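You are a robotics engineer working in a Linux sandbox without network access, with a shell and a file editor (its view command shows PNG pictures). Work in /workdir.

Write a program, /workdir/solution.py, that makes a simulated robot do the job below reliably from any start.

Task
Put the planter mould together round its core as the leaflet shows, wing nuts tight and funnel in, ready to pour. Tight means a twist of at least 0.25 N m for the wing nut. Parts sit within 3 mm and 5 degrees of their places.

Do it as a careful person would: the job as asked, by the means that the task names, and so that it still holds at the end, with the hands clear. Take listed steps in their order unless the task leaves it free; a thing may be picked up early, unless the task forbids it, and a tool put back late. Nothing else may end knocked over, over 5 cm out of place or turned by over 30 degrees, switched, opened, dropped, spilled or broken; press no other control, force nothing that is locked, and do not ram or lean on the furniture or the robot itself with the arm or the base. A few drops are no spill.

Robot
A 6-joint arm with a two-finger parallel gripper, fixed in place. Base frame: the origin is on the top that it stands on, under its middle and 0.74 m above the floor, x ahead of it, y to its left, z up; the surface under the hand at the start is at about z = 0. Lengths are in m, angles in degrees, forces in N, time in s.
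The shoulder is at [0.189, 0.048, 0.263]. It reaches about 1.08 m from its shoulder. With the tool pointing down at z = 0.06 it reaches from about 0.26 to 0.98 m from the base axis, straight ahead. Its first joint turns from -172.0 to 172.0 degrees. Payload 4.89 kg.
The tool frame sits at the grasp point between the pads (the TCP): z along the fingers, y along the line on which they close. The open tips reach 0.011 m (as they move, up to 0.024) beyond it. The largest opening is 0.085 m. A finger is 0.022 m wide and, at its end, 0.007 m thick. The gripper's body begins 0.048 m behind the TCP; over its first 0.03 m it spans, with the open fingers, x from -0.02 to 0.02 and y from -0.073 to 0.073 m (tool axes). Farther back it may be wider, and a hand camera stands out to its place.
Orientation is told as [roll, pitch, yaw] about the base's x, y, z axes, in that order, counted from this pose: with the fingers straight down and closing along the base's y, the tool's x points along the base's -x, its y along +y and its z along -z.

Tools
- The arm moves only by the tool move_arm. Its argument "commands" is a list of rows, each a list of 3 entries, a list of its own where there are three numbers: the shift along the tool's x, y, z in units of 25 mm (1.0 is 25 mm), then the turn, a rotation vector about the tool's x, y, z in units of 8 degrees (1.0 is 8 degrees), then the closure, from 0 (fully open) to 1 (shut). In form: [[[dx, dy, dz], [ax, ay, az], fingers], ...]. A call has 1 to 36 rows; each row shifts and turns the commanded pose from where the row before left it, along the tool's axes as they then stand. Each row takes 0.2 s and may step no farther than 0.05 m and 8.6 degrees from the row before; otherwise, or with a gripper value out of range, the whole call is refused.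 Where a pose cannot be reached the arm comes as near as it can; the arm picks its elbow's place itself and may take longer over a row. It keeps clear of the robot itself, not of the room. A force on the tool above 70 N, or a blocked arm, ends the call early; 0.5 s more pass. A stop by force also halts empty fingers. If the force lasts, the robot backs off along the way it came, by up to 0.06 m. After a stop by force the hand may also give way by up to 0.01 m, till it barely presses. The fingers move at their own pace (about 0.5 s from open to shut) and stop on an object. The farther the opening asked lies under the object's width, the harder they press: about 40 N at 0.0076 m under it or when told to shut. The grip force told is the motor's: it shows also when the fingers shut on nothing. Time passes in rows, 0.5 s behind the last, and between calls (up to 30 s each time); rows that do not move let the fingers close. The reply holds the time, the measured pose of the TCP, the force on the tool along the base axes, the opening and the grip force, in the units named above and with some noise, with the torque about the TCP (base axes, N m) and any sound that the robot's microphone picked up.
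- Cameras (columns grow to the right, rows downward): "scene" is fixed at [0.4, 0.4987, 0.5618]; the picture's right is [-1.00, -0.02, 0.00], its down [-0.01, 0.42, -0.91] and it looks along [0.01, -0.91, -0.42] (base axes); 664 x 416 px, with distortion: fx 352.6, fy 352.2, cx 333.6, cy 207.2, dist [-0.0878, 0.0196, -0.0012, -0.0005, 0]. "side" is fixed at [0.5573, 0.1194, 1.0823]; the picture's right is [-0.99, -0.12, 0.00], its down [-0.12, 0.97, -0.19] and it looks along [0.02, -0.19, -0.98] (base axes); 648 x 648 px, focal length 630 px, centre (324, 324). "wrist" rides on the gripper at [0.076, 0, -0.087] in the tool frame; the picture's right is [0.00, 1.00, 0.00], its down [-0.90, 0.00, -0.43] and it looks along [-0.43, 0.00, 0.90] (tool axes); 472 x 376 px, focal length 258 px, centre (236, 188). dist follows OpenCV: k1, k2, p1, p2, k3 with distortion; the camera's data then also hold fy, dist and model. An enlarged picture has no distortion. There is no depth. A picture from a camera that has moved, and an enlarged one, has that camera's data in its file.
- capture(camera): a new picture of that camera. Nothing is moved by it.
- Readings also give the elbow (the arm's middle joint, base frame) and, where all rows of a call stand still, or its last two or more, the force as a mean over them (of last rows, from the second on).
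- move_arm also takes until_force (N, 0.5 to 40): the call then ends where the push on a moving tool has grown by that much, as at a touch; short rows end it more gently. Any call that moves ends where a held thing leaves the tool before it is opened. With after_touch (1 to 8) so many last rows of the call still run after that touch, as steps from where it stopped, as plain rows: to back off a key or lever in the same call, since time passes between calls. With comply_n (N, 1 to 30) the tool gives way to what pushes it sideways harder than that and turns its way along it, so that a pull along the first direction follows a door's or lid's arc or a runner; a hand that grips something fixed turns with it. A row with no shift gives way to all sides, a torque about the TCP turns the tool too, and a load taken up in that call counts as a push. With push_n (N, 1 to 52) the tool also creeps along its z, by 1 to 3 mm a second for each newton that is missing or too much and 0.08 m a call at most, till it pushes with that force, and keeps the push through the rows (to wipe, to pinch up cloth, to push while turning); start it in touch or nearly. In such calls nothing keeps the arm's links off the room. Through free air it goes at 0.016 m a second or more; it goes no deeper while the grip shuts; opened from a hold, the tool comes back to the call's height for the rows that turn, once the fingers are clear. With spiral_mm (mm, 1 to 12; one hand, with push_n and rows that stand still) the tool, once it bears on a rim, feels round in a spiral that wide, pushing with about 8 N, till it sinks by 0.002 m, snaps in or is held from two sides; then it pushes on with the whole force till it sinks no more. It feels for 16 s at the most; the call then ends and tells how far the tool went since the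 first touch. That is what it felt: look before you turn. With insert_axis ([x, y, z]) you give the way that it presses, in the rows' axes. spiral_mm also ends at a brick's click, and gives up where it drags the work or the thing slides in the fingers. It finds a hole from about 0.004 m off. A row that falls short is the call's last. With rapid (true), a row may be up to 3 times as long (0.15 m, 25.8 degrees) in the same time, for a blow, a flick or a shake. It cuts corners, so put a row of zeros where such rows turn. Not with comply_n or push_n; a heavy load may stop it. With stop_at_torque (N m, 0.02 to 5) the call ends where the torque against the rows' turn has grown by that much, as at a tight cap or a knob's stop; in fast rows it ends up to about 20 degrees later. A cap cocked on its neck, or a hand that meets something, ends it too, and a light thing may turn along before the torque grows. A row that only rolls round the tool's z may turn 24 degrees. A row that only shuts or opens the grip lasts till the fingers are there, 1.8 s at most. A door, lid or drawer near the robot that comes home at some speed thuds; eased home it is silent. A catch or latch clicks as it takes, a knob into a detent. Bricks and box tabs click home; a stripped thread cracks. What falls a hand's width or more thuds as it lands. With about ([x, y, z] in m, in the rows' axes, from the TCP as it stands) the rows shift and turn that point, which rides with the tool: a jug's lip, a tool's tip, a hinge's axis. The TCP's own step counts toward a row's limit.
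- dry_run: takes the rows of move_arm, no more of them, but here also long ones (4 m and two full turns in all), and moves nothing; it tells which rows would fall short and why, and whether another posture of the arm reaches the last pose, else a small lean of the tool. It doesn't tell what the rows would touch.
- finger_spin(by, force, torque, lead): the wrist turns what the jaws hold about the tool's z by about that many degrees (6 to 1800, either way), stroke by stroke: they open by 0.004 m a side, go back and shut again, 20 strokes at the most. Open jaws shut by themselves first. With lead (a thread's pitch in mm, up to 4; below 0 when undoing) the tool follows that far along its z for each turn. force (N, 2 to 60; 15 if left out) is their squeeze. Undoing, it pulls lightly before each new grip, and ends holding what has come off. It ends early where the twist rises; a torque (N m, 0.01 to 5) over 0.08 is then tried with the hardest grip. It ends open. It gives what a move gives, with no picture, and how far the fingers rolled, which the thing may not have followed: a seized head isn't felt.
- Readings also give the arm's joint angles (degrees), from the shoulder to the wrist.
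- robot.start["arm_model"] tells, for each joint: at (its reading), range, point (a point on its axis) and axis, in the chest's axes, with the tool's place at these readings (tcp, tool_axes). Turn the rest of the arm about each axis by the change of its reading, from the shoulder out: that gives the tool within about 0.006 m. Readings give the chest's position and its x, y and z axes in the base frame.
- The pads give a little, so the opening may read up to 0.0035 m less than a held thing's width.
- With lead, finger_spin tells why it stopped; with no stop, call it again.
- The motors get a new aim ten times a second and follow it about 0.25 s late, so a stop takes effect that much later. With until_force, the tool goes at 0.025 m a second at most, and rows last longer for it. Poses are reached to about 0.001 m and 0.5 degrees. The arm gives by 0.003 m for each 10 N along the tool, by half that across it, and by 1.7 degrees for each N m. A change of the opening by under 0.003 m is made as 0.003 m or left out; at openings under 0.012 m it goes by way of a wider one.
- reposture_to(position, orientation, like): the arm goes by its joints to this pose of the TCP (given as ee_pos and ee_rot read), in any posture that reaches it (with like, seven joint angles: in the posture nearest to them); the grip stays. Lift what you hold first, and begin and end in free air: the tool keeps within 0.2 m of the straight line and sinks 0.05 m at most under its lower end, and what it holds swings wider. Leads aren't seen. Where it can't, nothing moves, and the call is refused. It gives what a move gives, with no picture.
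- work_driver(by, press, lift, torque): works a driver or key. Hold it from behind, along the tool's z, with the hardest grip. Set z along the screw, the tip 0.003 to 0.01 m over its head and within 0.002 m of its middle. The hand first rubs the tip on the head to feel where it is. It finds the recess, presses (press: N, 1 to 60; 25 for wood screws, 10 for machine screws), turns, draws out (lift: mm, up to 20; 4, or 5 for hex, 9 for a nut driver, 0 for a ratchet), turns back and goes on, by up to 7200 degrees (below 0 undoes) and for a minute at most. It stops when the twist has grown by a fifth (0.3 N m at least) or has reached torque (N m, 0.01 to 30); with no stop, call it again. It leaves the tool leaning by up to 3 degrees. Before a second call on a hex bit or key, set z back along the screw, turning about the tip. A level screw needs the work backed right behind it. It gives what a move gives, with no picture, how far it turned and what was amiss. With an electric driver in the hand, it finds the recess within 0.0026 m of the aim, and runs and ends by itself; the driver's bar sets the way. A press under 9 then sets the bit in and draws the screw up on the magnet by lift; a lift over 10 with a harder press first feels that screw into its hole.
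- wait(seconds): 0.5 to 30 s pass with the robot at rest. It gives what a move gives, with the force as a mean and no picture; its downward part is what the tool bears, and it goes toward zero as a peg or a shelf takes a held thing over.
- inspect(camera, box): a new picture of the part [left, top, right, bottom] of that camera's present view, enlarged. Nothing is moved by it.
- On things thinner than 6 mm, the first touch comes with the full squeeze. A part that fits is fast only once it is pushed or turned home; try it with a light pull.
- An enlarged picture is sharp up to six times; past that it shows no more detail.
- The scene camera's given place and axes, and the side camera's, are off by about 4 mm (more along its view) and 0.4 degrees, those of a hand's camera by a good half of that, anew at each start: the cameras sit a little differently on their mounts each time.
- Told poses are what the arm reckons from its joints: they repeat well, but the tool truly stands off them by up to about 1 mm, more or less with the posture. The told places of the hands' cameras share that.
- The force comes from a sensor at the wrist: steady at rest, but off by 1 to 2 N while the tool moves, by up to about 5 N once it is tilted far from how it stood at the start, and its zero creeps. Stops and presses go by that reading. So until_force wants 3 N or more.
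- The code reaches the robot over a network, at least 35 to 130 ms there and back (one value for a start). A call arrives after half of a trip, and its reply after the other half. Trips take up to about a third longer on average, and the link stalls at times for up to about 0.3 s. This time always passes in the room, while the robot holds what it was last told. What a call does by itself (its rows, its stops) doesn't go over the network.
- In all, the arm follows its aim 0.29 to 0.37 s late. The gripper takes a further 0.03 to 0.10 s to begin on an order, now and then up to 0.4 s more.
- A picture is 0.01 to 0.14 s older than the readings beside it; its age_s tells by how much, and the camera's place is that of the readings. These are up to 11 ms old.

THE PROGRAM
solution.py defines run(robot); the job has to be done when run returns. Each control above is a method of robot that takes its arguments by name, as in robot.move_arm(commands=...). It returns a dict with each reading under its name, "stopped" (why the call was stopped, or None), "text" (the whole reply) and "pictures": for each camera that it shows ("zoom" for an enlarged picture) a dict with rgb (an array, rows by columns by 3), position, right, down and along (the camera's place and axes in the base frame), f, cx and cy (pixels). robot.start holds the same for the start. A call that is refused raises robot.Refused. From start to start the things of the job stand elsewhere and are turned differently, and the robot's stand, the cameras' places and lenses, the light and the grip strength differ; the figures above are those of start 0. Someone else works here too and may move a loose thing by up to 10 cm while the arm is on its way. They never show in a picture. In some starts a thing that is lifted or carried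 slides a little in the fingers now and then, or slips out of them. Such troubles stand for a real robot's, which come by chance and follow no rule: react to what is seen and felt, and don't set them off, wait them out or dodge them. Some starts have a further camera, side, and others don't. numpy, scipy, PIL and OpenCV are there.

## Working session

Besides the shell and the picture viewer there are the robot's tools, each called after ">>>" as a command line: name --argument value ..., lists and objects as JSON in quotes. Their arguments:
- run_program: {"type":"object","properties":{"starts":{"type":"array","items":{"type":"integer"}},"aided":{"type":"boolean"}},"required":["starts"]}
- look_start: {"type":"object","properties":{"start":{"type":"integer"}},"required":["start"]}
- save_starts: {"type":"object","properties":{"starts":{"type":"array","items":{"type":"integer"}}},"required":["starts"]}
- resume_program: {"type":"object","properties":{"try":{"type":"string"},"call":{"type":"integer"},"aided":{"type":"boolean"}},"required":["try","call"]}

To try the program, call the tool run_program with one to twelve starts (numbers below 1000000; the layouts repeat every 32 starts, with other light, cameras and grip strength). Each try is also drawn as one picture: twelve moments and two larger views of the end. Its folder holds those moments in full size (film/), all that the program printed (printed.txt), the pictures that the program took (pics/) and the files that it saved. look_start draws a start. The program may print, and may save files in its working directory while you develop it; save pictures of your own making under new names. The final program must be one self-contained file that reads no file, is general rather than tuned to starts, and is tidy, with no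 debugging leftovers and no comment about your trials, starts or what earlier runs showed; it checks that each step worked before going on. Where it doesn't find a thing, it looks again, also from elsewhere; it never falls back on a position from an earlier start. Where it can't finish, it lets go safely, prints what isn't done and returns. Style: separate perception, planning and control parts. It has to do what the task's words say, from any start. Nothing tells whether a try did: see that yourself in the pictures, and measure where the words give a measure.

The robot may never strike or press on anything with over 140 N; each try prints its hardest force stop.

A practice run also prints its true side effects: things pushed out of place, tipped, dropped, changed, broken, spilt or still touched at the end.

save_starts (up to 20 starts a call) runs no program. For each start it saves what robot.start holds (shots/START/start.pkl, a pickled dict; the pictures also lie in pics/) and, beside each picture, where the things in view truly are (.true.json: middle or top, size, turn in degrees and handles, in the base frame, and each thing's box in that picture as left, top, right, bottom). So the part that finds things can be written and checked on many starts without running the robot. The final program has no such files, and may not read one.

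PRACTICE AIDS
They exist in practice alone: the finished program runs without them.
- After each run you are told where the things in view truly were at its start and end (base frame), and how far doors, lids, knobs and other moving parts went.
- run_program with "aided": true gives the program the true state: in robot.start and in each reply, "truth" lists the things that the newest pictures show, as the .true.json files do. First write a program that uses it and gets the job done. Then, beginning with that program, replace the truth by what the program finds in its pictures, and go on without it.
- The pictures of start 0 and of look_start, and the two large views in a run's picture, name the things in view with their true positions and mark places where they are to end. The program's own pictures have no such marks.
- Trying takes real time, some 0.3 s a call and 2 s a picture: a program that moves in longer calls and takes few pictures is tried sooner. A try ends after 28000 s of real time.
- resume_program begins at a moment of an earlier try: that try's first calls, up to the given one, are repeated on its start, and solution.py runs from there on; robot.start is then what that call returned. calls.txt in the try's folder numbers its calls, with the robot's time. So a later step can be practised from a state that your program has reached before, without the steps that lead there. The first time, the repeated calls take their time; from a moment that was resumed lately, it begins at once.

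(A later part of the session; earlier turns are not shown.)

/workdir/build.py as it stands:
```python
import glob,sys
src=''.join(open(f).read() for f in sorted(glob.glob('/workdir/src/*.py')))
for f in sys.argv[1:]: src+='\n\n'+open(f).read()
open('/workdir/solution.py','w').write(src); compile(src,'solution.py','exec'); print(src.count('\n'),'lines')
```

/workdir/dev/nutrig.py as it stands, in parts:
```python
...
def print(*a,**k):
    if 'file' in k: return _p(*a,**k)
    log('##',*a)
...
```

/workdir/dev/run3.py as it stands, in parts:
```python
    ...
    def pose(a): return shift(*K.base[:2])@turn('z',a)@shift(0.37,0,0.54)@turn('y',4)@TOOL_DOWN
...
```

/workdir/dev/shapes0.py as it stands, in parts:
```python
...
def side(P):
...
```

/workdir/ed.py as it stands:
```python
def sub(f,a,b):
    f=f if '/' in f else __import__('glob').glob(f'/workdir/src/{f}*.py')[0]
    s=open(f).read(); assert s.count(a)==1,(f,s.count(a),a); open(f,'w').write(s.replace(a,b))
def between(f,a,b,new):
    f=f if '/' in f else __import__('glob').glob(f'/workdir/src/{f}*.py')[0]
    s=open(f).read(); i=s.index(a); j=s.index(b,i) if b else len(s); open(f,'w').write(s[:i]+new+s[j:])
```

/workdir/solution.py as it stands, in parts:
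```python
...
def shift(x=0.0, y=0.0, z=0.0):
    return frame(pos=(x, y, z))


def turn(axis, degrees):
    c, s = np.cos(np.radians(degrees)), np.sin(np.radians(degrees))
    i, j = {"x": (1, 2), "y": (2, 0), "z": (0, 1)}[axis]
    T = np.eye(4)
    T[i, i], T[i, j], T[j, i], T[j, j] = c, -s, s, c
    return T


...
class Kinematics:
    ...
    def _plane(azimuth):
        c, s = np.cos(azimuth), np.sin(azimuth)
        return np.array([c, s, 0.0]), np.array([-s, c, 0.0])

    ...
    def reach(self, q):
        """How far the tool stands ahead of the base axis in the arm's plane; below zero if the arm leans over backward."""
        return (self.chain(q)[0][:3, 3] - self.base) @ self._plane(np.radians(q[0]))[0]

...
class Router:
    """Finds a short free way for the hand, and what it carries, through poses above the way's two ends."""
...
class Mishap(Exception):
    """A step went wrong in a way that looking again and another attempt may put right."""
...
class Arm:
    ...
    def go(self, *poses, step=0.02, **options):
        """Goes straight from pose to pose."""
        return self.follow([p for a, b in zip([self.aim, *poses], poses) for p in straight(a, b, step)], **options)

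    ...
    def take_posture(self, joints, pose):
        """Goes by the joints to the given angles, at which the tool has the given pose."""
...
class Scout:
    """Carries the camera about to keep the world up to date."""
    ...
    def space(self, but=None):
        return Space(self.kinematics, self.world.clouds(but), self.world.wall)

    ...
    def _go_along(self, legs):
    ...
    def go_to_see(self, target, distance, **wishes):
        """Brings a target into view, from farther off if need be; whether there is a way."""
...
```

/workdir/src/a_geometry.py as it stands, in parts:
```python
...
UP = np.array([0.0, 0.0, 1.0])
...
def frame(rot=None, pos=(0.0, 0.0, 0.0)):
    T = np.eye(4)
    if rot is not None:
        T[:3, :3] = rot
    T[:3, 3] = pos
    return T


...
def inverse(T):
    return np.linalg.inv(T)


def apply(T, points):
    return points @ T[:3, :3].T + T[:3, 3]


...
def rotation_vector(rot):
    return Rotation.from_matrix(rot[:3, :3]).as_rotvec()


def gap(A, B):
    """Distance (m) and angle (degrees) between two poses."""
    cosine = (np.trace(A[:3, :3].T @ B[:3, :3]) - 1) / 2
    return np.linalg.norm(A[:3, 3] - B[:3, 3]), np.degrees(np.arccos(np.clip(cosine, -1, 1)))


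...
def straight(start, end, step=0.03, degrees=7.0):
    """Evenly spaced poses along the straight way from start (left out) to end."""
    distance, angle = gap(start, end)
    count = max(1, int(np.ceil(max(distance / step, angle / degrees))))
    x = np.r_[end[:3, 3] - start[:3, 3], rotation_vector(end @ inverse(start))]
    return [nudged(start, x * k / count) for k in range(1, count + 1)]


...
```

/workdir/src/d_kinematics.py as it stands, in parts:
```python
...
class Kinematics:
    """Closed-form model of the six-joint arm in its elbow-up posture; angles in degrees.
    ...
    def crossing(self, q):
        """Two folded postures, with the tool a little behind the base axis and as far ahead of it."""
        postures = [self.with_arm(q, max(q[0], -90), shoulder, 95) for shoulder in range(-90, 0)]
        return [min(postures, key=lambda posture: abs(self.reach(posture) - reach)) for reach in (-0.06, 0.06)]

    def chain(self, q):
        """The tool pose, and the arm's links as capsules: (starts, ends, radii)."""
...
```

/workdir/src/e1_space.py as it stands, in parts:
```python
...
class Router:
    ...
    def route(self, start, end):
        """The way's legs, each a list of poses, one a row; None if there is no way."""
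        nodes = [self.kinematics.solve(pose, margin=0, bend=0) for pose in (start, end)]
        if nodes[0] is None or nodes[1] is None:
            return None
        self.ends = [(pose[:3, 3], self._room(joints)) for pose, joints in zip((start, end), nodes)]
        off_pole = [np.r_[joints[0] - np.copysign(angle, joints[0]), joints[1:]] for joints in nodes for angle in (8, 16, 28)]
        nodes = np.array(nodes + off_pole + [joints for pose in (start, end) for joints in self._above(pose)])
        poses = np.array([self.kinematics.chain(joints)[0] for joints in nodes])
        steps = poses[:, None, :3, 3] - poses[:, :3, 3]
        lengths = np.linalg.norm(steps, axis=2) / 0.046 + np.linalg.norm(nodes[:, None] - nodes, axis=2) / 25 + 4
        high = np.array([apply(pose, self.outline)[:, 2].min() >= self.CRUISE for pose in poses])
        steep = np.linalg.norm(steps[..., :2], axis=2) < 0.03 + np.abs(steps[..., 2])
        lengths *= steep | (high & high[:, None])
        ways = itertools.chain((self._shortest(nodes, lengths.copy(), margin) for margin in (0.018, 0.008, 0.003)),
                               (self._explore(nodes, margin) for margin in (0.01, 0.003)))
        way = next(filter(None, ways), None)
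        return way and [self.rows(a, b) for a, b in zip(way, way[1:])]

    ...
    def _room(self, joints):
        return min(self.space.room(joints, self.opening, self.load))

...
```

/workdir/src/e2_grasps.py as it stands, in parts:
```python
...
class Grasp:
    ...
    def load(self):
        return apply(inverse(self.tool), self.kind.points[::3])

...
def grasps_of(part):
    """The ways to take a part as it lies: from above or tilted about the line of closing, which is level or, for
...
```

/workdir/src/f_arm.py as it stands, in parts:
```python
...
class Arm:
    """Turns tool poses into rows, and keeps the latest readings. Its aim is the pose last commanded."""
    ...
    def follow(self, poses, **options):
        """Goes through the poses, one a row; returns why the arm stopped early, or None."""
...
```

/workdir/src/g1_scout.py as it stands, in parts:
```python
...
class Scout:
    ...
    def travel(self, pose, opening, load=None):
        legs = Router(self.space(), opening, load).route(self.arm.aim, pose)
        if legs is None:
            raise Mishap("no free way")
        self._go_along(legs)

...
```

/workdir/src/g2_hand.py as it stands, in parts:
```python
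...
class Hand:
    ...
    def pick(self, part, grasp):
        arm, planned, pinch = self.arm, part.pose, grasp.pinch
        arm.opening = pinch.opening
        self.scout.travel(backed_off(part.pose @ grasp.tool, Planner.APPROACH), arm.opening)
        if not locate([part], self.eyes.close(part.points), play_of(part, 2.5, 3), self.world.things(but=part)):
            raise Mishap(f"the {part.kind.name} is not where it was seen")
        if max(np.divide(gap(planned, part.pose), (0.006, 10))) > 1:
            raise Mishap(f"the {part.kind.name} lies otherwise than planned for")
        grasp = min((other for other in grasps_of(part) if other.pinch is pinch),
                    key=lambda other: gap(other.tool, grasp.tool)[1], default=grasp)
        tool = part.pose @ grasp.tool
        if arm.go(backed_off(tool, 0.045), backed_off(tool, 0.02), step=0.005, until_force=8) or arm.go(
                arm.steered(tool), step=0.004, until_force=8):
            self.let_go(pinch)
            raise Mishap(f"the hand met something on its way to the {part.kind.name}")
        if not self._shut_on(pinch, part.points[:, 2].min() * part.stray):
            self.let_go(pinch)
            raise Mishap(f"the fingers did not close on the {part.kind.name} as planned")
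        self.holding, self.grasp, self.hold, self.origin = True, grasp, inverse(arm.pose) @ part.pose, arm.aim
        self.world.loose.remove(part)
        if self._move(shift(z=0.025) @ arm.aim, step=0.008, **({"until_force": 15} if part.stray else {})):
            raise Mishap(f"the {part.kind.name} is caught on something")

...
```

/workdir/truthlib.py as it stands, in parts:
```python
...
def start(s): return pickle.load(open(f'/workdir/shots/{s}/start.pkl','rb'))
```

```bash
cd /workdir && python3 - <<'E'
from ed import *
sub('g2','''        grasp = min((other for other in grasps_of(part) if other.pinch is pinch),
''','''        grasp = min((other for other in grasps_of(part) if other.pinch is pinch and abs(other.slant - grasp.slant) < 3),
''')
sub('e1','''        self.ends = [(pose[:3, 3], self._room(joints)) for pose, joints in zip((start, end), nodes)]
''','''        self.ends = [(pose[:3, 3], self._room(joints)) for pose, joints in zip((start, end), nodes)]
        if self.ends[1][1] <= 0:
            return None
''')
E
cat > dev/repo_test2.py <<'E'


def run(robot):
    arm, kin = Arm(robot), Kinematics(robot.start)
    def dry(name, q, n=1):
        P = kin.chain(q)[0]; way = [arm.aim] + ([P] if n == 1 else straight(arm.aim, P, gap(arm.aim, P)[0] / n + 1e-6, 99))
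        steps = [inverse(a) @ b for a, b in zip(way, way[1:])]
        rows = [[(s[:3, 3] / 0.025).tolist(), (np.degrees(rotation_vector(s)) / 8).tolist(), 0.0] for s in steps]
        print(name, q.round(), robot.dry_run(commands=rows)['text'][:500])
    print(arm.joints.round())
    behind, ahead = kin.crossing(arm.joints)
    dry('ahead', ahead)
    for q1 in (-80, -70, -60):
        dry('q1', np.r_[q1, ahead[1:]])
    r = robot.move_arm(commands=[[list((inverse(arm.aim) @ kin.chain(ahead)[0])[:3, 3] / 0.025), list(np.degrees(rotation_vector(inverse(arm.aim) @ kin.chain(ahead)[0])) / 8), 0]], rapid=True)
    print(r['text'])
E
python3 build.py dev/repo_test2.py
```

```text
2553 lines
```

>>> resume_program --try "059_start1200" --call 2

```text
start 1200: the program ran to its end; ended at 7 s after 5 calls; force stops 0; side effects: none; picture: runs/060_start1200/film.png
truly, at the start (base frame, m): clamping plate middle [0.29, 0.592, 0.067], turned -102.0 degrees; foot piece middle [0.069, 0.358, 0.017], turned -92.0 degrees; core middle [0.301, 0.39, 0.03], turned 80.0 degrees; side piece middle [-0.028, 0.885, 0.033], turned -101.0 degrees; side piece middle [0.039, 0.697, 0.033], turned 18.0 degrees; side piece middle [0.076, 0.79, 0.033], turned -5.0 degrees; side piece middle [0.063, 0.888, 0.033], turned -143.0 degrees; collar middle [-0.023, 0.224, 0.017], turned 13.0 degrees; clamp bar middle [0.092, 0.543, 0.007], turned -108.0 degrees; sprue funnel middle [0.19, 0.36, 0.024], turned 50.0 degrees; wing nut middle [0.214, 0.939, 0.008], turned 57.0 degrees; wing nut middle [0.404, 0.869, 0.008], turned 47.0 degrees
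truly, at the end (base frame, m): clamping plate middle [0.29, 0.592, 0.067], turned -102.0 degrees; foot piece middle [0.069, 0.358, 0.017], turned -92.0 degrees; core middle [0.301, 0.39, 0.03], turned 80.0 degrees; side piece middle [-0.028, 0.885, 0.033], turned -101.0 degrees; side piece middle [0.039, 0.697, 0.033], turned 18.0 degrees; side piece middle [0.076, 0.79, 0.033], turned -5.0 degrees; side piece middle [0.063, 0.888, 0.033], turned -143.0 degrees; collar middle [-0.023, 0.224, 0.017], turned 13.0 degrees; clamp bar middle [0.092, 0.543, 0.007], turned -108.0 degrees; sprue funnel middle [0.19, 0.36, 0.024], turned 50.0 degrees; wing nut middle [0.214, 0.939, 0.008], turned 57.0 degrees; wing nut middle [0.404, 0.869, 0.008], turned 47.0 degrees
[-88. -62.  95.  33.  90. -92.]
ahead [-88. -49.  95.  46.  90. -92.] every row is in reach
q1 [-80. -49.  95.  46.  90. -92.] every row is in reach
q1 [-70. -49.  95.  46.  90. -92.] every row is in reach
q1 [-60. -49.  95.  46.  90. -92.] every row is in reach
time_s: 7.3
ee_pos: [0.2737, -0.0142, 0.5486]
ee_rot: [0.3, 1.0, 3.8]
ft_force: [3.8, 0.0, -0.8]
torque: [0.02, 0.34, -0.03]
width: 0.0851
grip_force: 0.0
joint angles: [-41.9, -38.8, 0.0, 98.5, 58.7, 90.5, -45.7]
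elbow: [-0.1331, 0.1829, 0.5939]
joints allow a turn about the tool's z of: [220.0, -130.0]
chest position: [0.0003, 0.0001, 0.2632]
chest axes: [[1.0, -0.0009, -0.0001], [0.0009, 1.0, 0.0002], [0.0001, -0.0002, 1.0]]
stops so far: 1
stopped in row 1: the arm was blocked; the commanded pose is now the measured one
```

```bash
cd /workdir && python3 - <<'E'
from ed import *
between('d_','    def reach(self, q):','    def chain(self, q):','''    def reach(self, q):
        """How far the tool stands ahead of the base axis in the arm's plane; below zero if the arm leans over backward."""
        return (self.chain(q)[0][:3, 3] - self.base) @ self._plane(np.radians(q[0]))[0]

    def with_arm(self, q, first, shoulder, elbow):
        """Joint angles with the first three replaced, and the tool's pitch kept as far as the wrist allows."""
        wrist = np.clip(q[3] + shoulder + elbow - q[1] - q[2], *self.limits[3] + (5, -5))
        return np.r_[first, shoulder, elbow, wrist, q[4:]]

    def behind_axis(self, q):
        """A raised posture with the tool a little behind the base axis."""
        postures = [self.with_arm(q, max(q[0], -80), shoulder, 70) for shoulder in range(-90, 0)]
        return min(postures, key=lambda posture: abs(self.reach(posture) + 0.06))

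''')
between('g1','    def take_own_posture(self):','    def go_to_see(','''    def _go_by_joints(self, joints):
        arm = self.arm
        error = shift(*(arm.aim - self.kinematics.chain(arm.joints)[0])[:3, 3])
        self._go_along([[error @ pose for pose in Router(self.space(), arm.opening).rows(arm.joints, joints)]])

    def take_own_posture(self):
        """Brings an arm whose shoulder or wrist is turned over into the posture that all plans are made for.

        The wrist rolls over to the arm's left, so the arm first turns till the room where the hand stood lies on that side.
        """
        arm, kinematics = self.arm, self.kinematics
        if kinematics.reach(arm.joints) > 0 and arm.joints[4] > 0:
            return
        if kinematics.reach(arm.joints) < 0:
            self._pass_base_axis()
        turned = kinematics.with_arm(arm.joints, np.clip(self.first_azimuth - 60, -60, 45), -5, 75)
        self._go_by_joints(turned)
        if turned[4] < 0:
            for joints in np.linspace(turned, np.r_[turned[:3], 70, 90, turned[5]], 6)[1:]:
                arm.take_posture(joints, kinematics.chain(joints)[0])

    def _pass_base_axis(self):
        """Slides the hand ahead in the arm's plane, past the axis in a single row: if it lingers, the first joint runs off."""
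        arm, kinematics = self.arm, self.kinematics
        self._go_by_joints(kinematics.behind_axis(arm.joints))
        for length in (-0.016 - kinematics.reach(arm.joints), 0.048):
            arm.go(shift(*length * turn("z", arm.joints[0])[:3, 0]) @ arm.aim, step=0.049)
        if kinematics.reach(arm.joints) < 0:
            raise Mishap("the hand did not pass over the base")

''')
E
cat > dev/repo_test.py <<'E'


def run(robot):
    s = Scout(robot); arm, kin = s.arm, s.kinematics
    f = arm.follow; rd = arm.read; last = ['']
    def read(reply):
        last[0] = ' / '.join(l for l in reply['text'].split('\n') if not l.startswith(('time','ee_','ft_','torque','width','grip_','joint','chest','elbow')))[:200]
        return rd(reply)
    arm.read = read
    def g(poses, **k):
        r = f(poses, **k); print(len(poses), arm.joints.round(1), 'reach %.0f' % (kin.reach(arm.joints) * 1e3), r or '', last[0]); return r
    arm.follow = g
    print('joints', arm.joints.round(0))
    for _ in range(4):
        try:
            s.take_own_posture(); break
        except Mishap as e: print(e)
    print('end', arm.joints.round(0))
E
cat ed.py; python3 build.py dev/repo_test.py; sed -n '/def reach/,/def chain/p' solution.py
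```

```text
def sub(f,a,b):
    f=f if '/' in f else __import__('glob').glob(f'/workdir/src/{f}*.py')[0]
    s=open(f).read(); assert s.count(a)==1,(f,s.count(a),a); open(f,'w').write(s.replace(a,b))
def between(f,a,b,new):
    f=f if '/' in f else __import__('glob').glob(f'/workdir/src/{f}*.py')[0]
    s=open(f).read(); i=s.index(a); j=s.index(b,i) if b else len(s); open(f,'w').write(s[:i]+new+s[j:])
2565 lines
    def reach(self, q):
        """How far the tool stands ahead of the base axis in the arm's plane; below zero if the arm leans over backward."""
        return (self.chain(q)[0][:3, 3] - self.base) @ self._plane(np.radians(q[0]))[0]

    def with_arm(self, q, first, shoulder, elbow):
        """Joint angles with the first three replaced, and the tool's pitch kept as far as the wrist allows."""
        wrist = np.clip(q[3] + shoulder + elbow - q[1] - q[2], *self.limits[3] + (5, -5))
        return np.r_[first, shoulder, elbow, wrist, q[4:]]

    def behind_axis(self, q):
        """A raised posture with the tool a little behind the base axis."""
        postures = [self.with_arm(q, max(q[0], -80), shoulder, 70) for shoulder in range(-90, 0)]
        return min(postures, key=lambda posture: abs(self.reach(posture) + 0.06))

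    def chain(self, q):
```

>>> resume_program --try "059_start1200" --call 1

```text
start 1200: the program ran to its end; ended at 13 s after 9 calls; force stops 0; side effects: none; picture: runs/061_start1200/film.png
truly, at the start (base frame, m): clamping plate middle [0.29, 0.592, 0.067], turned -102.0 degrees; foot piece middle [0.069, 0.358, 0.017], turned -92.0 degrees; core middle [0.301, 0.39, 0.03], turned 80.0 degrees; side piece middle [-0.028, 0.885, 0.033], turned -101.0 degrees; side piece middle [0.039, 0.697, 0.033], turned 18.0 degrees; side piece middle [0.076, 0.79, 0.033], turned -5.0 degrees; side piece middle [0.063, 0.888, 0.033], turned -143.0 degrees; collar middle [-0.023, 0.224, 0.017], turned 13.0 degrees; clamp bar middle [0.092, 0.543, 0.007], turned -108.0 degrees; sprue funnel middle [0.19, 0.36, 0.024], turned 50.0 degrees; wing nut middle [0.214, 0.939, 0.008], turned 57.0 degrees; wing nut middle [0.404, 0.869, 0.008], turned 47.0 degrees
truly, at the end (base frame, m): clamping plate middle [0.29, 0.592, 0.067], turned -102.0 degrees; foot piece middle [0.069, 0.358, 0.017], turned -92.0 degrees; core middle [0.301, 0.39, 0.03], turned 80.0 degrees; side piece middle [-0.028, 0.885, 0.033], turned -101.0 degrees; side piece middle [0.039, 0.697, 0.033], turned 18.0 degrees; side piece middle [0.076, 0.79, 0.033], turned -5.0 degrees; side piece middle [0.063, 0.888, 0.033], turned -143.0 degrees; collar middle [-0.023, 0.224, 0.017], turned 13.0 degrees; clamp bar middle [0.092, 0.543, 0.007], turned -108.0 degrees; sprue funnel middle [0.19, 0.36, 0.024], turned 50.0 degrees; wing nut middle [0.214, 0.939, 0.008], turned 57.0 degrees; wing nut middle [0.404, 0.869, 0.008], turned 47.0 degrees
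joints [-94. -85.  69. -16.  90. -94.]
14 [-80.3 -47.1  70.1  22.9  90.  -93.6] reach -59  
1 [-85.1 -45.2  71.7  26.3  90.  -98.4] reach -27  
1 [-111.7  -46.1   70.9   24.6   90.  -125.1] reach -43  
the hand did not pass over the base
6 [-103.7  -45.2   71.7   26.3   90.1 -118.4] reach -27 the arm fell short out of reach, approached as far as the arm can: row 1 (row 1: the arm can't take that pose from this posture; short by 0.005 m and 1.0 degrees)
stopped on the way: the arm fell short
4 [ -85.9  -47.9   69.5   21.7   90.3 -123.7] reach -71  
2 [ -89.7  -45.4   72.1   26.8   90.3 -127.5] reach -26  
1 [-116.5  -46.4   71.4   25.1   90.1 -154.3] reach -42  
the hand did not pass over the base
7 [-109.1  -45.5   71.9   26.6   90.2 -148.4] reach -28 the arm fell short out of reach, approached as far as the arm can: row 1 (row 1: the arm can't take that pose from this posture; short by 0.004 m and 1.0 degrees)
stopped on the way: the arm fell short
end [-109.  -46.   72.   27.   90. -148.]
```

```bash
cd /workdir && cat > dev/repo_test2.py <<'E'


def run(robot):
    np.set_printoptions(suppress=True, precision=1)
    s = Scout(robot); arm, kin = s.arm, s.kinematics
    print('base', kin.base * 1e3, 'aside', kin.aside * 1e3, kin.link * 1e3)
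    def say(n):
        R = turn('z', -arm.joints[0])[:3, :3]
        print(n, arm.joints, 'reach %.0f' % (kin.reach(arm.joints) * 1e3), 'pos', (arm.pose[:3, 3] - kin.base) * 1e3, 'pose-aim', R @ (arm.pose - arm.aim)[:3, 3] * 1e3, '%.1f' % gap(arm.pose, arm.aim)[1],
              'pose-chain', R @ (arm.pose - kin.chain(arm.joints)[0])[:3, 3] * 1e3, '%.1f' % gap(arm.pose, kin.chain(arm.joints)[0])[1])
    say('start')
    s._go_by_joints(kin.behind_axis(arm.joints)); say('behind')
    d = turn("z", arm.joints[0])[:3, 0]
    arm.follow([arm.aim] * 3); say('still')
    for k in range(8):
        r = arm.follow([shift(*0.01 * d) @ arm.aim]); say('step')
        if r: print(r)
    arm.follow([arm.aim] * 3); say('still')
E
python3 build.py dev/repo_test2.py
```

```text
2565 lines
```

>>> resume_program --try "059_start1200" --call 1

```text
start 1200: the program ran to its end; ended at 16 s after 12 calls; force stops 0; side effects: none; picture: runs/062_start1200/film.png
truly, at the start (base frame, m): clamping plate middle [0.29, 0.592, 0.067], turned -102.0 degrees; foot piece middle [0.069, 0.358, 0.017], turned -92.0 degrees; core middle [0.301, 0.39, 0.03], turned 80.0 degrees; side piece middle [-0.028, 0.885, 0.033], turned -101.0 degrees; side piece middle [0.039, 0.697, 0.033], turned 18.0 degrees; side piece middle [0.076, 0.79, 0.033], turned -5.0 degrees; side piece middle [0.063, 0.888, 0.033], turned -143.0 degrees; collar middle [-0.023, 0.224, 0.017], turned 13.0 degrees; clamp bar middle [0.092, 0.543, 0.007], turned -108.0 degrees; sprue funnel middle [0.19, 0.36, 0.024], turned 50.0 degrees; wing nut middle [0.214, 0.939, 0.008], turned 57.0 degrees; wing nut middle [0.404, 0.869, 0.008], turned 47.0 degrees
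truly, at the end (base frame, m): clamping plate middle [0.29, 0.592, 0.067], turned -102.0 degrees; foot piece middle [0.069, 0.358, 0.017], turned -92.0 degrees; core middle [0.301, 0.39, 0.03], turned 80.0 degrees; side piece middle [-0.028, 0.885, 0.033], turned -101.0 degrees; side piece middle [0.039, 0.697, 0.033], turned 18.0 degrees; side piece middle [0.076, 0.79, 0.033], turned -5.0 degrees; side piece middle [0.063, 0.888, 0.033], turned -143.0 degrees; collar middle [-0.023, 0.224, 0.017], turned 13.0 degrees; clamp bar middle [0.092, 0.543, 0.007], turned -108.0 degrees; sprue funnel middle [0.19, 0.36, 0.024], turned 50.0 degrees; wing nut middle [0.214, 0.939, 0.008], turned 57.0 degrees; wing nut middle [0.404, 0.869, 0.008], turned 47.0 degrees
base [ 59.9   0.1 263.2] aside 134.01038999999997 100.05318000000001
start [-93.6 -84.9  69.3 -15.7  90.  -93.6] reach -429 pos [160.9 419.7 173. ] pose-aim [0. 0. 0.] 0.0 pose-chain [ 0.2  0.2 -0.2] 0.1
behind [-80.3 -47.1  70.1  22.9  90.  -93.6] reach -59 pos [122.4  80.2 408.1] pose-aim [ 0.1  0.3 -0.3] 0.3 pose-chain [0.1 0.2 0.1] 0.0
still [-80.4 -47.1  70.   22.8  90.  -93.7] reach -59 pos [122.5  80.4 408.1] pose-aim [-0.1  0.4 -0.3] 0.3 pose-chain [ 0.3  0.2 -0.2] 0.0
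step [-80.2 -46.5  70.6  23.9  90.  -93.6] reach -49 pos [123.8  70.9 408. ] pose-aim [-0.5  0.1 -0.4] 0.3 pose-chain [ 0.2  0.1 -0.1] 0.1
step [-81.  -46.   71.   24.8  90.  -94.4] reach -41 pos [126.1  61.1 407.9] pose-aim [-0.5  0.7 -0.5] 0.2 pose-chain [ 0.2  0.1 -0.3] 0.0
step [-80.8 -45.4  71.6  26.1  90.  -94.2] reach -30 pos [127.6  50.7 408. ] pose-aim [ 0.   0.4 -0.4] 0.2 pose-chain [ 0.3  0.1 -0. ] 0.0
step [-84.  -45.2  71.7  26.4  90.  -97.4] reach -27 pos [130.5  40.7 407.7] pose-aim [ 0.3  1.6 -0.7] 0.3 pose-chain [ 0.2  0.  -0.5] 0.1
step [ -94.6  -46.1   71.1   24.9   90.  -108. ] reach -41 pos [136.9  29.9 407.7] pose-aim [ 0.5  6.4 -0.7] 0.2 pose-chain [ 0.2  0.1 -0.2] 0.0
step [ -98.6  -46.1   71.1   24.9   90.  -112. ] reach -41 pos [138.4  20.3 407.4] pose-aim [-0.1  6.2 -1. ] 0.2 pose-chain [ 0.2 -0.2 -0.5] 0.0
step [-103.6  -46.2   71.    24.7   90.  -117. ] reach -43 pos [140.2   9.9 407.7] pose-aim [-0.2  6.4 -0.7] 0.3 pose-chain [ 0.1 -0.1 -0.2] 0.1
step [-108.9  -46.4   70.8   24.3   90.  -122.2] reach -46 pos [141.7   0.3 407.8] pose-aim [-1.   6.1 -0.6] 0.3 pose-chain [ 0.  -0.  -0.2] 0.1
still [-108.9  -46.4   70.8   24.3   90.1 -122.2] reach -46 pos [141.7   0.4 407.8] pose-aim [-1.1  6.1 -0.6] 0.3 pose-chain [-0.   0.3 -0.2] 0.0
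```

```bash
cd /workdir && cat > dev/repo_test2.py <<'E'


def run(robot):
    np.set_printoptions(suppress=True, precision=0)
    s = Scout(robot); arm, kin = s.arm, s.kinematics
    def posture(reach, q1=-70, elbow=48):
        ps = [kin.with_arm(arm.joints, q1, sh, elbow) for sh in np.arange(-90, 0, 0.1)]
        q = min(ps, key=lambda p: abs(kin.reach(p) - reach)); q[5] = -70; return q
    def goq(q):
        arm.aim = arm.pose
        r = arm.follow(Router(s.space(), arm.opening).rows(arm.joints, q)); arm.aim = arm.pose
        return r
    def d(): return turn("z", arm.joints[0])[:3, 0]
    def normal(sg): return arm.follow([shift(*-sg * 0.049 * d()) @ arm.aim])
    def rapid(L): return lambda sg: arm.follow([shift(*-sg * L * d()) @ arm.aim], rapid=True)
    def turned(sg):
        R = turn('z', arm.joints[0]) @ turn('y', -sg * 8.4) @ turn('z', -arm.joints[0])
        return arm.follow([frame(R[:3, :3] @ arm.aim[:3, :3], arm.aim[:3, 3] - sg * 0.049 * d())])
    def repost(b):
        def f(sg):
            q = posture(-sg * b, arm.joints[0])
            try: arm.take_posture(q, kin.chain(q)[0])
            except Mishap as e: return str(e)
        return f
    for name, a, m in [('turned', 0.042, turned)] * 4 + [('normal', 0.026, normal)] * 3 + [('rapid.1', 0.05, rapid(0.1))] * 3 + [('rapid.14', 0.05, rapid(0.14))] * 3 + [('repost', 0.05, repost(0.05))] * 3:
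        sg = np.sign(kin.reach(arm.joints))
        r0 = goq(posture(sg * 0.09, arm.joints[0])) or goq(posture(sg * 0.09)) or goq(posture(sg * a))
        q0, a0 = arm.joints.copy(), kin.reach(arm.joints)
        r = m(sg)
        print(name, r0 or '', q0[:4], '%.0f' % (a0 * 1e3), '->', arm.joints[:4], '%.0f' % (kin.reach(arm.joints) * 1e3), 'OK' if kin.reach(arm.joints) * sg < 0 else 'NO', (r or '')[:50])
E
python3 build.py dev/repo_test2.py
```

```text
2577 lines
```

>>> resume_program --try "059_start1200" --call 1

```text
start 1200: the program ran to its end; ended at 99 s after 55 calls; force stops 0; side effects: none; picture: runs/063_start1200/film.png
truly, at the start (base frame, m): clamping plate middle [0.29, 0.592, 0.067], turned -102.0 degrees; foot piece middle [0.069, 0.358, 0.017], turned -92.0 degrees; core middle [0.301, 0.39, 0.03], turned 80.0 degrees; side piece middle [-0.028, 0.885, 0.033], turned -101.0 degrees; side piece middle [0.039, 0.697, 0.033], turned 18.0 degrees; side piece middle [0.076, 0.79, 0.033], turned -5.0 degrees; side piece middle [0.063, 0.888, 0.033], turned -143.0 degrees; collar middle [-0.023, 0.224, 0.017], turned 13.0 degrees; clamp bar middle [0.092, 0.543, 0.007], turned -108.0 degrees; sprue funnel middle [0.19, 0.36, 0.024], turned 50.0 degrees; wing nut middle [0.214, 0.939, 0.008], turned 57.0 degrees; wing nut middle [0.404, 0.869, 0.008], turned 47.0 degrees
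truly, at the end (base frame, m): clamping plate middle [0.29, 0.592, 0.067], turned -102.0 degrees; foot piece middle [0.069, 0.358, 0.017], turned -92.0 degrees; core middle [0.301, 0.39, 0.03], turned 80.0 degrees; side piece middle [-0.028, 0.885, 0.033], turned -101.0 degrees; side piece middle [0.039, 0.697, 0.033], turned 18.0 degrees; side piece middle [0.076, 0.79, 0.033], turned -5.0 degrees; side piece middle [0.063, 0.888, 0.033], turned -143.0 degrees; collar middle [-0.023, 0.224, 0.017], turned 13.0 degrees; clamp bar middle [0.092, 0.543, 0.007], turned -108.0 degrees; sprue funnel middle [0.19, 0.36, 0.024], turned 50.0 degrees; wing nut middle [0.214, 0.939, 0.008], turned 57.0 degrees; wing nut middle [0.404, 0.869, 0.008], turned 47.0 degrees
turned  [-71. -34.  48.  14.] -45 -> [-72. -32.  48.  13.] -33 NO the arm fell short
turned  [-70. -33.  48.  12.] -42 -> [-29. -20.  50.  16.] 93 OK stopped in row 1: the arm was blocked; the command
turned  [-70. -23.  48.  11.] 42 -> [-65. -30.  50.  15.] 6 NO 
turned  [-70. -26.  48.  17.] 43 -> [-68. -30.  50.  20.] 24 NO the arm fell short
normal  [-70. -29.  48.  19.] 26 -> [-69. -31.  46.  15.] -20 OK 
normal stopped in row 2: the arm was blocked; the commanded pose is now the measured one [-133.  -46.   37.  -13.] -280 -> [-136.  -47.   45.  -10.] -255 NO the arm fell short
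normal  [-85. -31.  44.   2.] -74 -> [-111.  -30.   41.   -4.] -102 NO 
rapid.1 the arm fell short [-76. -32.  47.   1.] -86 -> [-136.  -36.   45.    0.] -121 NO 
rapid.1  [-76. -33.  48.   7.] -60 -> [-136.  -39.   52.   20.] -52 NO 
rapid.1  [-70. -37.  48.  18.] -52 -> [-67. -31.  53.  29.] 53 OK 
rapid.14 stopped in row 1: the arm was blocked; the commanded pose is now the measured one [-12. -16.  49.  31.] 185 -> [  2. -25.  51.  20.] 69 NO 
rapid.14  [-70. -25.  48.  17.] 51 -> [-119.  -44.   45.   11.] -155 OK stopped in row 1: the arm was blocked; the command
rapid.14  [-70. -37.  48.  22.] -50 -> [-58. -30.  55.  36.] 90 OK the arm fell short
repost stopped in row 2: the arm was blocked; the commanded pose is now the measured one [ 11. -12.  38.   6.] 136 -> [ 11. -12.  38.   6.] 136 NO a change of posture was refused: it found no way t
repost the arm fell short [ 16. -16.  44.   3.] 121 -> [ 16. -16.  44.   3.] 121 NO a change of posture was refused: it found no way t
repost the arm fell short [ 16. -16.  44.   2.] 120 -> [ 16. -16.  44.   2.] 120 NO a change of posture was refused: it found no way t
```

```bash
cd /workdir && python3 - <<'E'
from ed import *
between('d_','    def behind_axis(self, q):','    def chain(self, q):','''    def behind_axis(self, q):
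        """A posture with the tool a little behind the base axis, so upright that the arm may swing round freely."""
        postures = [self.with_arm(q, -70, shoulder, 45) for shoulder in range(-90, 0)]
        return min(postures, key=lambda posture: abs(self.reach(posture) + 0.055))

''')
between('g1','    def _go_by_joints(self, joints):','    def go_to_see(','''    def _rows_to(self, joints):
        return Router(self.space(), self.arm.opening).rows(self.arm.joints, joints)

    def take_own_posture(self):
        """Brings an arm whose shoulder or wrist is turned over into the posture that all plans are made for.

        The wrist rolls over to the arm's left, so the arm first turns till the room where the hand stood lies on that side.
        """
        arm, kinematics = self.arm, self.kinematics
        if kinematics.reach(arm.joints) > 0.1 and arm.joints[4] > 0:
            return
        self._pass_base_axis()
        turned = kinematics.with_arm(arm.joints, np.clip(self.first_azimuth - 60, -60, 45), -5, 75)
        self._go_along([self._rows_to(np.r_[arm.joints[0], turned[1:]]), self._rows_to(turned)])
        if turned[4] < 0:
            for joints in np.linspace(turned, np.r_[turned[:3], 70, 90, turned[5]], 6)[1:]:
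                arm.take_posture(joints, kinematics.chain(joints)[0])

    def _pass_base_axis(self):
        """Brings the hand ahead of the base axis, in one quick row since the first joint runs off if it lingers there."""
        arm, kinematics = self.arm, self.kinematics
        for _ in range(8):
            if kinematics.reach(arm.joints) > 0.04:
                return
            if kinematics.reach(arm.joints) < -0.04:
                arm.travel(self._rows_to(kinematics.behind_axis(arm.joints)))
            arm.follow([shift(*0.12 * turn("z", arm.joints[0])[:3, 0]) @ arm.aim], rapid=True)
        raise Mishap("the hand did not pass over the base")

''')
E
python3 - <<'E'
exec(open('/workdir/dev/load.py').read())
import glob
rs=[]
for f in glob.glob('/workdir/shots/*/start.pkl'):
    st=pickle.load(open(f,'rb')); k=Kinematics(st); q=np.delete(st['joint angles'],2); rs.append((round(k.reach(q),3),f.split('/')[-2],q))
rs.sort(key=lambda r:r[0])
for r in rs[:8]: print(r)
print(k.limits)
E
```

```text
(np.float64(-0.598), '2064', array([-110.7,  -89.9,   45.8,  -44.2,   90. , -110.6]))
(np.float64(-0.43), '1200', array([-94.1, -84.9,  69.2, -15.8,  90. , -93.9]))
(np.float64(0.331), '1488', array([  38.8,    5.3,   85.9,  271.1,  -90. , -141.2]))
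(np.float64(0.36), '12', array([-60.1, -16.9, 118.1, 101.1,  90.1, -60.1]))
(np.float64(0.362), '2224', array([ 71.2, -14.7, 124.4, 109.8,  90. ,  71.2]))
(np.float64(0.366), '2300', array([-18.7, -14.2, 123.3, 109. ,  90. , -18.7]))
(np.float64(0.376), '3015', array([-56.3,  -9.6, 127.5, 118. ,  90. , -56.4]))
(np.float64(0.377), '3011', array([-23.6, -14.2, 117.8, 103.7,  90. , -23.6]))
[[-170.  170.]
 [ -95.  112.]
 [   2.  164.]
 [ -66.  273.]
 [-170.  170.]
 [-175.  175.]]
```

```bash
cd /workdir && python3 - <<'E'
from ed import *
sub('d_','''        """How far the tool stands ahead of the base axis in the arm's plane; below zero if the arm leans over backward."""
        return (self.chain(q)[0][:3, 3] - self.base) @ self._plane(np.radians(q[0]))[0]
''','''        """How far the wrist stands ahead of the base axis in the arm's plane; below zero if the arm leans over backward."""
        return (apply(self.chain(q)[0], -self.tool * UP) - self.base) @ self._plane(np.radians(q[0]))[0]
''')
sub('d_','A posture with the tool a little behind','A posture with the wrist a little behind')
sub('g1','kinematics.reach(arm.joints) > 0.1 and','kinematics.reach(arm.joints) > 0.07 and')
E
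cat >> dev/repo_test.py <<'E'
    for _ in range(5):
        q = kin.with_arm(arm.joints, -70, -20, 45); q[5] = arm.joints[5]
        arm.follow(s._rows_to(q))
        for _ in range(4):
            if kin.reach(arm.joints) < -0.04: break
            if kin.reach(arm.joints) > 0.04: arm.travel(s._rows_to(kin.with_arm(arm.joints, -70, -23.5, 45)))
            arm.follow([shift(*-0.12 * turn("z", arm.joints[0])[:3, 0]) @ arm.aim], rapid=True)
        print('-- again')
        try: s.take_own_posture()
        except Mishap as e: print(e)
E
sed -i 's/\[:200\]/[:90]/' dev/repo_test.py; python3 build.py dev/repo_test.py
```

```text
2574 lines
```

>>> resume_program --try "059_start2064" --call 1

```text
start 2064: the program ran to its end; ended at 112 s after 69 calls; force stops 0; side effects: none; picture: runs/064_start2064/film.png
truly, at the start (base frame, m): clamping plate middle [0.29, 0.592, 0.067], turned -102.0 degrees; foot piece middle [0.069, 0.358, 0.017], turned -92.0 degrees; core middle [0.301, 0.39, 0.03], turned 80.0 degrees; side piece middle [-0.028, 0.885, 0.033], turned -101.0 degrees; side piece middle [0.039, 0.697, 0.033], turned 18.0 degrees; side piece middle [0.076, 0.79, 0.033], turned -5.0 degrees; side piece middle [0.063, 0.888, 0.033], turned -143.0 degrees; collar middle [-0.023, 0.224, 0.017], turned 13.0 degrees; clamp bar middle [0.092, 0.543, 0.007], turned -108.0 degrees; sprue funnel middle [0.19, 0.36, 0.024], turned 50.0 degrees; wing nut middle [0.214, 0.939, 0.008], turned 57.0 degrees; wing nut middle [0.404, 0.869, 0.008], turned 47.0 degrees
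truly, at the end (base frame, m): clamping plate middle [0.29, 0.592, 0.067], turned -102.0 degrees; foot piece middle [0.069, 0.358, 0.017], turned -92.0 degrees; core middle [0.301, 0.39, 0.03], turned 80.0 degrees; side piece middle [-0.028, 0.885, 0.033], turned -101.0 degrees; side piece middle [0.039, 0.697, 0.033], turned 18.0 degrees; side piece middle [0.076, 0.79, 0.033], turned -5.0 degrees; side piece middle [0.063, 0.888, 0.033], turned -143.0 degrees; collar middle [-0.023, 0.224, 0.017], turned 13.0 degrees; clamp bar middle [0.092, 0.543, 0.007], turned -108.0 degrees; sprue funnel middle [0.19, 0.36, 0.024], turned 50.0 degrees; wing nut middle [0.214, 0.939, 0.008], turned 57.0 degrees; wing nut middle [0.404, 0.869, 0.008], turned 47.0 degrees
ort out of reach, approached as far as the arm can: row 1 (row 1: joint 6 at its end (1 is at 
1 [ -88.1  -35.1   51.5   17.5   83.3 -176.5] reach -34 the arm fell short out of reach, approached as far as the arm can: row 1 (row 1: joint 6 at its end (1 is at 
the hand did not pass over the base
4 [ -88.1  -35.1   51.5   17.5   83.3 -176.5] reach -34 the arm fell short out of reach, approached as far as the arm can: row 1 (row 1: joint 6 at its end (1 is at 
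1 [ -88.1  -35.1   51.5   17.5   83.3 -176.5] reach -34 the arm fell short out of reach, approached as far as the arm can: row 1 (row 1: joint 6 at its end (1 is at 
1 [ -88.1  -35.1   51.5   17.5   83.3 -176.5] reach -34 the arm fell short out of reach, approached as far as the arm can: row 1 (row 1: joint 6 at its end (1 is at 
1 [ -88.1  -35.1   51.5   17.5   83.3 -176.5] reach -34 the arm fell short out of reach, approached as far as the arm can: row 1 (row 1: joint 6 at its end (1 is at 
1 [ -88.1  -35.1   51.5   17.5   83.3 -176.5] reach -34 the arm fell short out of reach, approached as far as the arm can: row 1 (row 1: joint 6 at its end (1 is at 
-- again
1 [ -88.1  -35.1   51.5   17.5   83.3 -176.5] reach -34 the arm fell short out of reach, approached as far as the arm can: row 1 (row 1: joint 6 at its end (1 is at 
1 [ -88.1  -35.1   51.5   17.5   83.3 -176.5] reach -34 the arm fell short out of reach, approached as far as the arm can: row 1 (row 1: joint 6 at its end (1 is at 
1 [ -88.1  -35.1   51.5   17.5   83.3 -176.5] reach -34 the arm fell short out of reach, approached as far as the arm can: row 1 (row 1: joint 6 at its end (1 is at 
1 [ -88.1  -35.1   51.5   17.5   83.3 -176.5] reach -34 the arm fell short out of reach, approached as far as the arm can: row 1 (row 1: joint 6 at its end (1 is at 
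1 [ -88.1  -35.1   51.5   17.5   83.3 -176.5] reach -34 the arm fell short out of reach, approached as far as the arm can: row 1 (row 1: joint 6 at its end (1 is at 
1 [ -88.1  -35.1   51.5   17.5   83.3 -176.5] reach -34 the arm fell short out of reach, approached as far as the arm can: row 1 (row 1: joint 6 at its end (1 is at 
1 [ -88.1  -35.1   51.5   17.5   83.3 -176.5] reach -34 the arm fell short out of reach, approached as far as the arm can: row 1 (row 1: joint 6 at its end (1 is at 
1 [ -88.1  -35.1   51.5   17.5   83.3 -176.5] reach -34 the arm fell short out of reach, approached as far as the arm can: row 1 (row 1: joint 6 at its end (1 is at 
the hand did not pass over the base
```

```bash
cd /workdir && cut -c1-190 runs/064_start2064/printed.txt | head -48
```

```text
joints [-110.  -90.   46.  -44.   90. -110.]
24 [ -70.9  -33.1   44.8   11.6   90.1 -111.2] reach -53  
1 [-22.5 -19.6  55.1  34.5  90.7 -63. ] reach 185 stopped in row 1: the arm was blocked; the commanded pose is now the measured one stops so far: 1 / stopped in row 1: the arm was blocked; t
10 [-21.4  -4.5  74.5  69.7  90.3 -61.8] reach 435  stops so far: 1
15 [ -2.9  -5.   74.9  68.7  91.  -62.9] reach 431  stops so far: 1
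end [ -3.  -5.  75.  69.  91. -63.]
15 [-71.1 -20.6  45.5  24.1  90.8 -64. ] reach 115  stops so far: 1
1 [-71.7 -24.   45.2  20.8  90.7 -65.8] reach 69  stops so far: 1
1 [-111.2  -35.6   35.3    0.    90.8 -105.3] reach -149 stopped in row 1: the arm was blocked; the commanded pose is now the measured one stops so far: 2 / stopped in row 1: the arm was blo
-- again
8 [ -77.8  -33.7   44.4   10.7   90.9 -113. ] reach -63  stops so far: 2
1 [ -83.   -32.3   47.    14.8   90.9 -118.2] reach -28 the arm fell short out of reach, approached as far as the arm can: row 1 (row 1: the arm can't take that pose
1 [-140.9  -34.5   43.8   10.    90.2 -176.1] reach -77 the arm fell short out of reach, approached as far as the arm can: row 1 (row 1: joint 6 at its end (1 is at 
14 [ -69.   -32.9   45.3   13.    90.1 -174.8] reach -47  stops so far: 2
1 [ -68.   -25.9   50.    24.9   90.1 -173.9] reach 74  stops so far: 2
14 [ -68.1   -4.8   74.8   70.6   90.1 -173.9] reach 433  stops so far: 2
22 [  -3.2   -5.    75.    70.7   90.  -173.8] reach 431  stops so far: 2
15 [ -69.9  -19.9   45.    25.7   89.9 -173.6] reach 122  stops so far: 2
2 [ -69.4  -23.3   44.9   22.2   90.  -173.2] reach 76  stops so far: 2
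1 [ -64.8  -27.    43.5   17.1   90.  -168.5] reach 18 the arm fell short out of reach, approached as far as the arm can: row 1 (row 1: joint 6 at its end (1 is at 
1 [  8.5 -21.3  45.   24.   90.7 -95.6] reach 103  stops so far: 2
15 [-71.5 -23.7  45.   21.3  90.6 -97. ] reach 72  stops so far: 2
1 [-111.8  -35.3   34.9    0.3   90.1 -137.3] reach -148 stopped in row 1: the arm was blocked; the commanded pose is now the measured one stops so far: 3 / stopped in row 1: the arm was blo
-- again
8 [ -76.3  -33.2   44.    11.    90.3 -143.3] reach -59  stops so far: 3
1 [ -89.2  -29.3   49.    20.2   89.2 -156.5] reach 24  stops so far: 3
1 [ -86.   -28.9   49.3   21.    89.3 -153.2] reach 31 the arm fell short out of reach, approached as far as the arm can: row 1 (row 1: the arm can't take that pose
1 [ -85.7  -19.6   49.5   30.3   89.3 -152.9] reach 153  stops so far: 3
12 [ -85.7   -5.    74.9   70.4   89.3 -152.9] reach 431  stops so far: 3
23 [ -84.6  -16.5   67.2   51.3   89.6 -152.9] reach 283 the arm fell short out of reach, approached as far as the arm can: row 4 (row 4: the arm would meet the robot
stopped on the way: the arm fell short
8 [ -69.7  -20.    45.1   25.7   89.7 -152.5] reach 121  stops so far: 3
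2 [ -69.7  -23.5   45.1   22.2   89.7 -152.5] reach 75  stops so far: 3
1 [ -76.   -30.2   40.2   10.8   89.6 -158.8] reach -46  stops so far: 3
-- again
1 [ -88.6  -36.2   49.8   14.6   83.7 -176.9] reach -59 stopped in row 1: the arm was blocked; the commanded pose is now the measured one stops so far: 4 / stopped in row 1: the arm was bloc
1 [ -88.1  -36.2   50.3   15.2   83.3 -176.4] reach -56 stopped in row 1: the arm was blocked; the commanded pose is now the measured one out of reach, approached as far as the arm can: row 
4 [ -88.1  -36.1   50.4   15.4   83.2 -176.5] reach -54 stopped in row 2: the arm was blocked; the commanded pose is now the measured one out of reach, approached as far as the arm can: row 
1 [ -88.1  -36.    50.7   15.8   83.2 -176.4] reach -50 stopped in row 1: the arm was blocked; the commanded pose is now the measured one out of reach, approached as far as the arm can: row 
4 [ -88.1  -35.9   50.8   16.1   83.3 -176.4] reach -48 stopped in row 2: the arm was blocked; the commanded pose is now the measured one out of reach, approached as far as the arm can: row 
1 [ -88.1  -35.6   50.7   16.3   83.3 -176.5] reach -45 stopped in row 1: the arm was blocked; the commanded pose is now the measured one out of reach, approached as far as the arm can: row 
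4 [ -88.1  -35.5   50.9   16.6   83.3 -176.5] reach -43 stopped in row 2: the arm was blocked; the commanded pose is now the measured one out of reach, approached as far as the arm can: row 
1 [ -88.1  -35.4   51.1   16.9   83.3 -176.5] reach -40 stopped in row 1: the arm was blocked; the commanded pose is now the measured one out of reach, approached as far as the arm can: row 
4 [ -88.1  -35.2   51.3   17.2   83.3 -176.5] reach -36 stopped in row 2: the arm was blocked; the commanded pose is now the measured one out of reach, approached as far as the arm can: row 
1 [ -88.1  -35.1   51.5   17.5   83.3 -176.5] reach -34 stopped in row 1: the arm was blocked; the commanded pose is now the measured one out of reach, approached as far as the arm can: row 
1 [ -88.1  -35.1   51.5   17.5   83.3 -176.5] reach -34 the arm fell short out of reach, approached as far as the arm can: row 1 (row 1: joint 6 at its end (1 is at 
1 [ -88.1  -35.1   51.5   17.5   83.3 -176.5] reach -34 the arm fell short out of reach, approached as far as the arm can: row 1 (row 1: joint 6 at its end (1 is at 
1 [ -88.1  -35.1   51.5   17.5   83.3 -176.5] reach -34 the arm fell short out of reach, approached as far as the arm can: row 1 (row 1: joint 6 at its end (1 is at 
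```

```bash
cd /workdir && python3 - <<'E'
from ed import *
sub('d_','''        """Joint angles with the first three replaced, and the tool's pitch kept as far as the wrist allows."""
        wrist = np.clip(q[3] + shoulder + elbow - q[1] - q[2], *self.limits[3] + (5, -5))
        return np.r_[first, shoulder, elbow, wrist, q[4:]]
''','''        """Joint angles with the first three replaced, the tool's pitch kept as far as the wrist allows, and no roll."""
        wrist = np.clip(q[3] + shoulder + elbow - q[1] - q[2], *self.limits[3] + (5, -5))
        return np.r_[first, shoulder, elbow, wrist, q[4], 0]
''')
sub('d_','self.with_arm(q, -70, shoulder, 45)','self.with_arm(q, -60, shoulder, 45)')
sub('g1','''            if kinematics.reach(arm.joints) < -0.04:
''','''            if kinematics.reach(arm.joints) < 0:
''')
sub('g1','''        self._go_along([self._rows_to(np.r_[arm.joints[0], turned[1:]]), self._rows_to(turned)])
''','''        for first in (max(arm.joints[0], -60), turned[0]):
            self._go_along([self._rows_to(np.r_[first, turned[1:]])])
''')
E
sed -i 's/-70, -20, 45); q\[5\] = arm.joints\[5\]/-60, -20, 45)/; s/-70, -23.5/-60, -23.5/; s/\[:90\]/[:0]/; s/r or '"''"'/(r or "")[:38]/; s/round(1)/round()/' dev/repo_test.py; python3 build.py dev/repo_test.py
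```

```text
2575 lines
```

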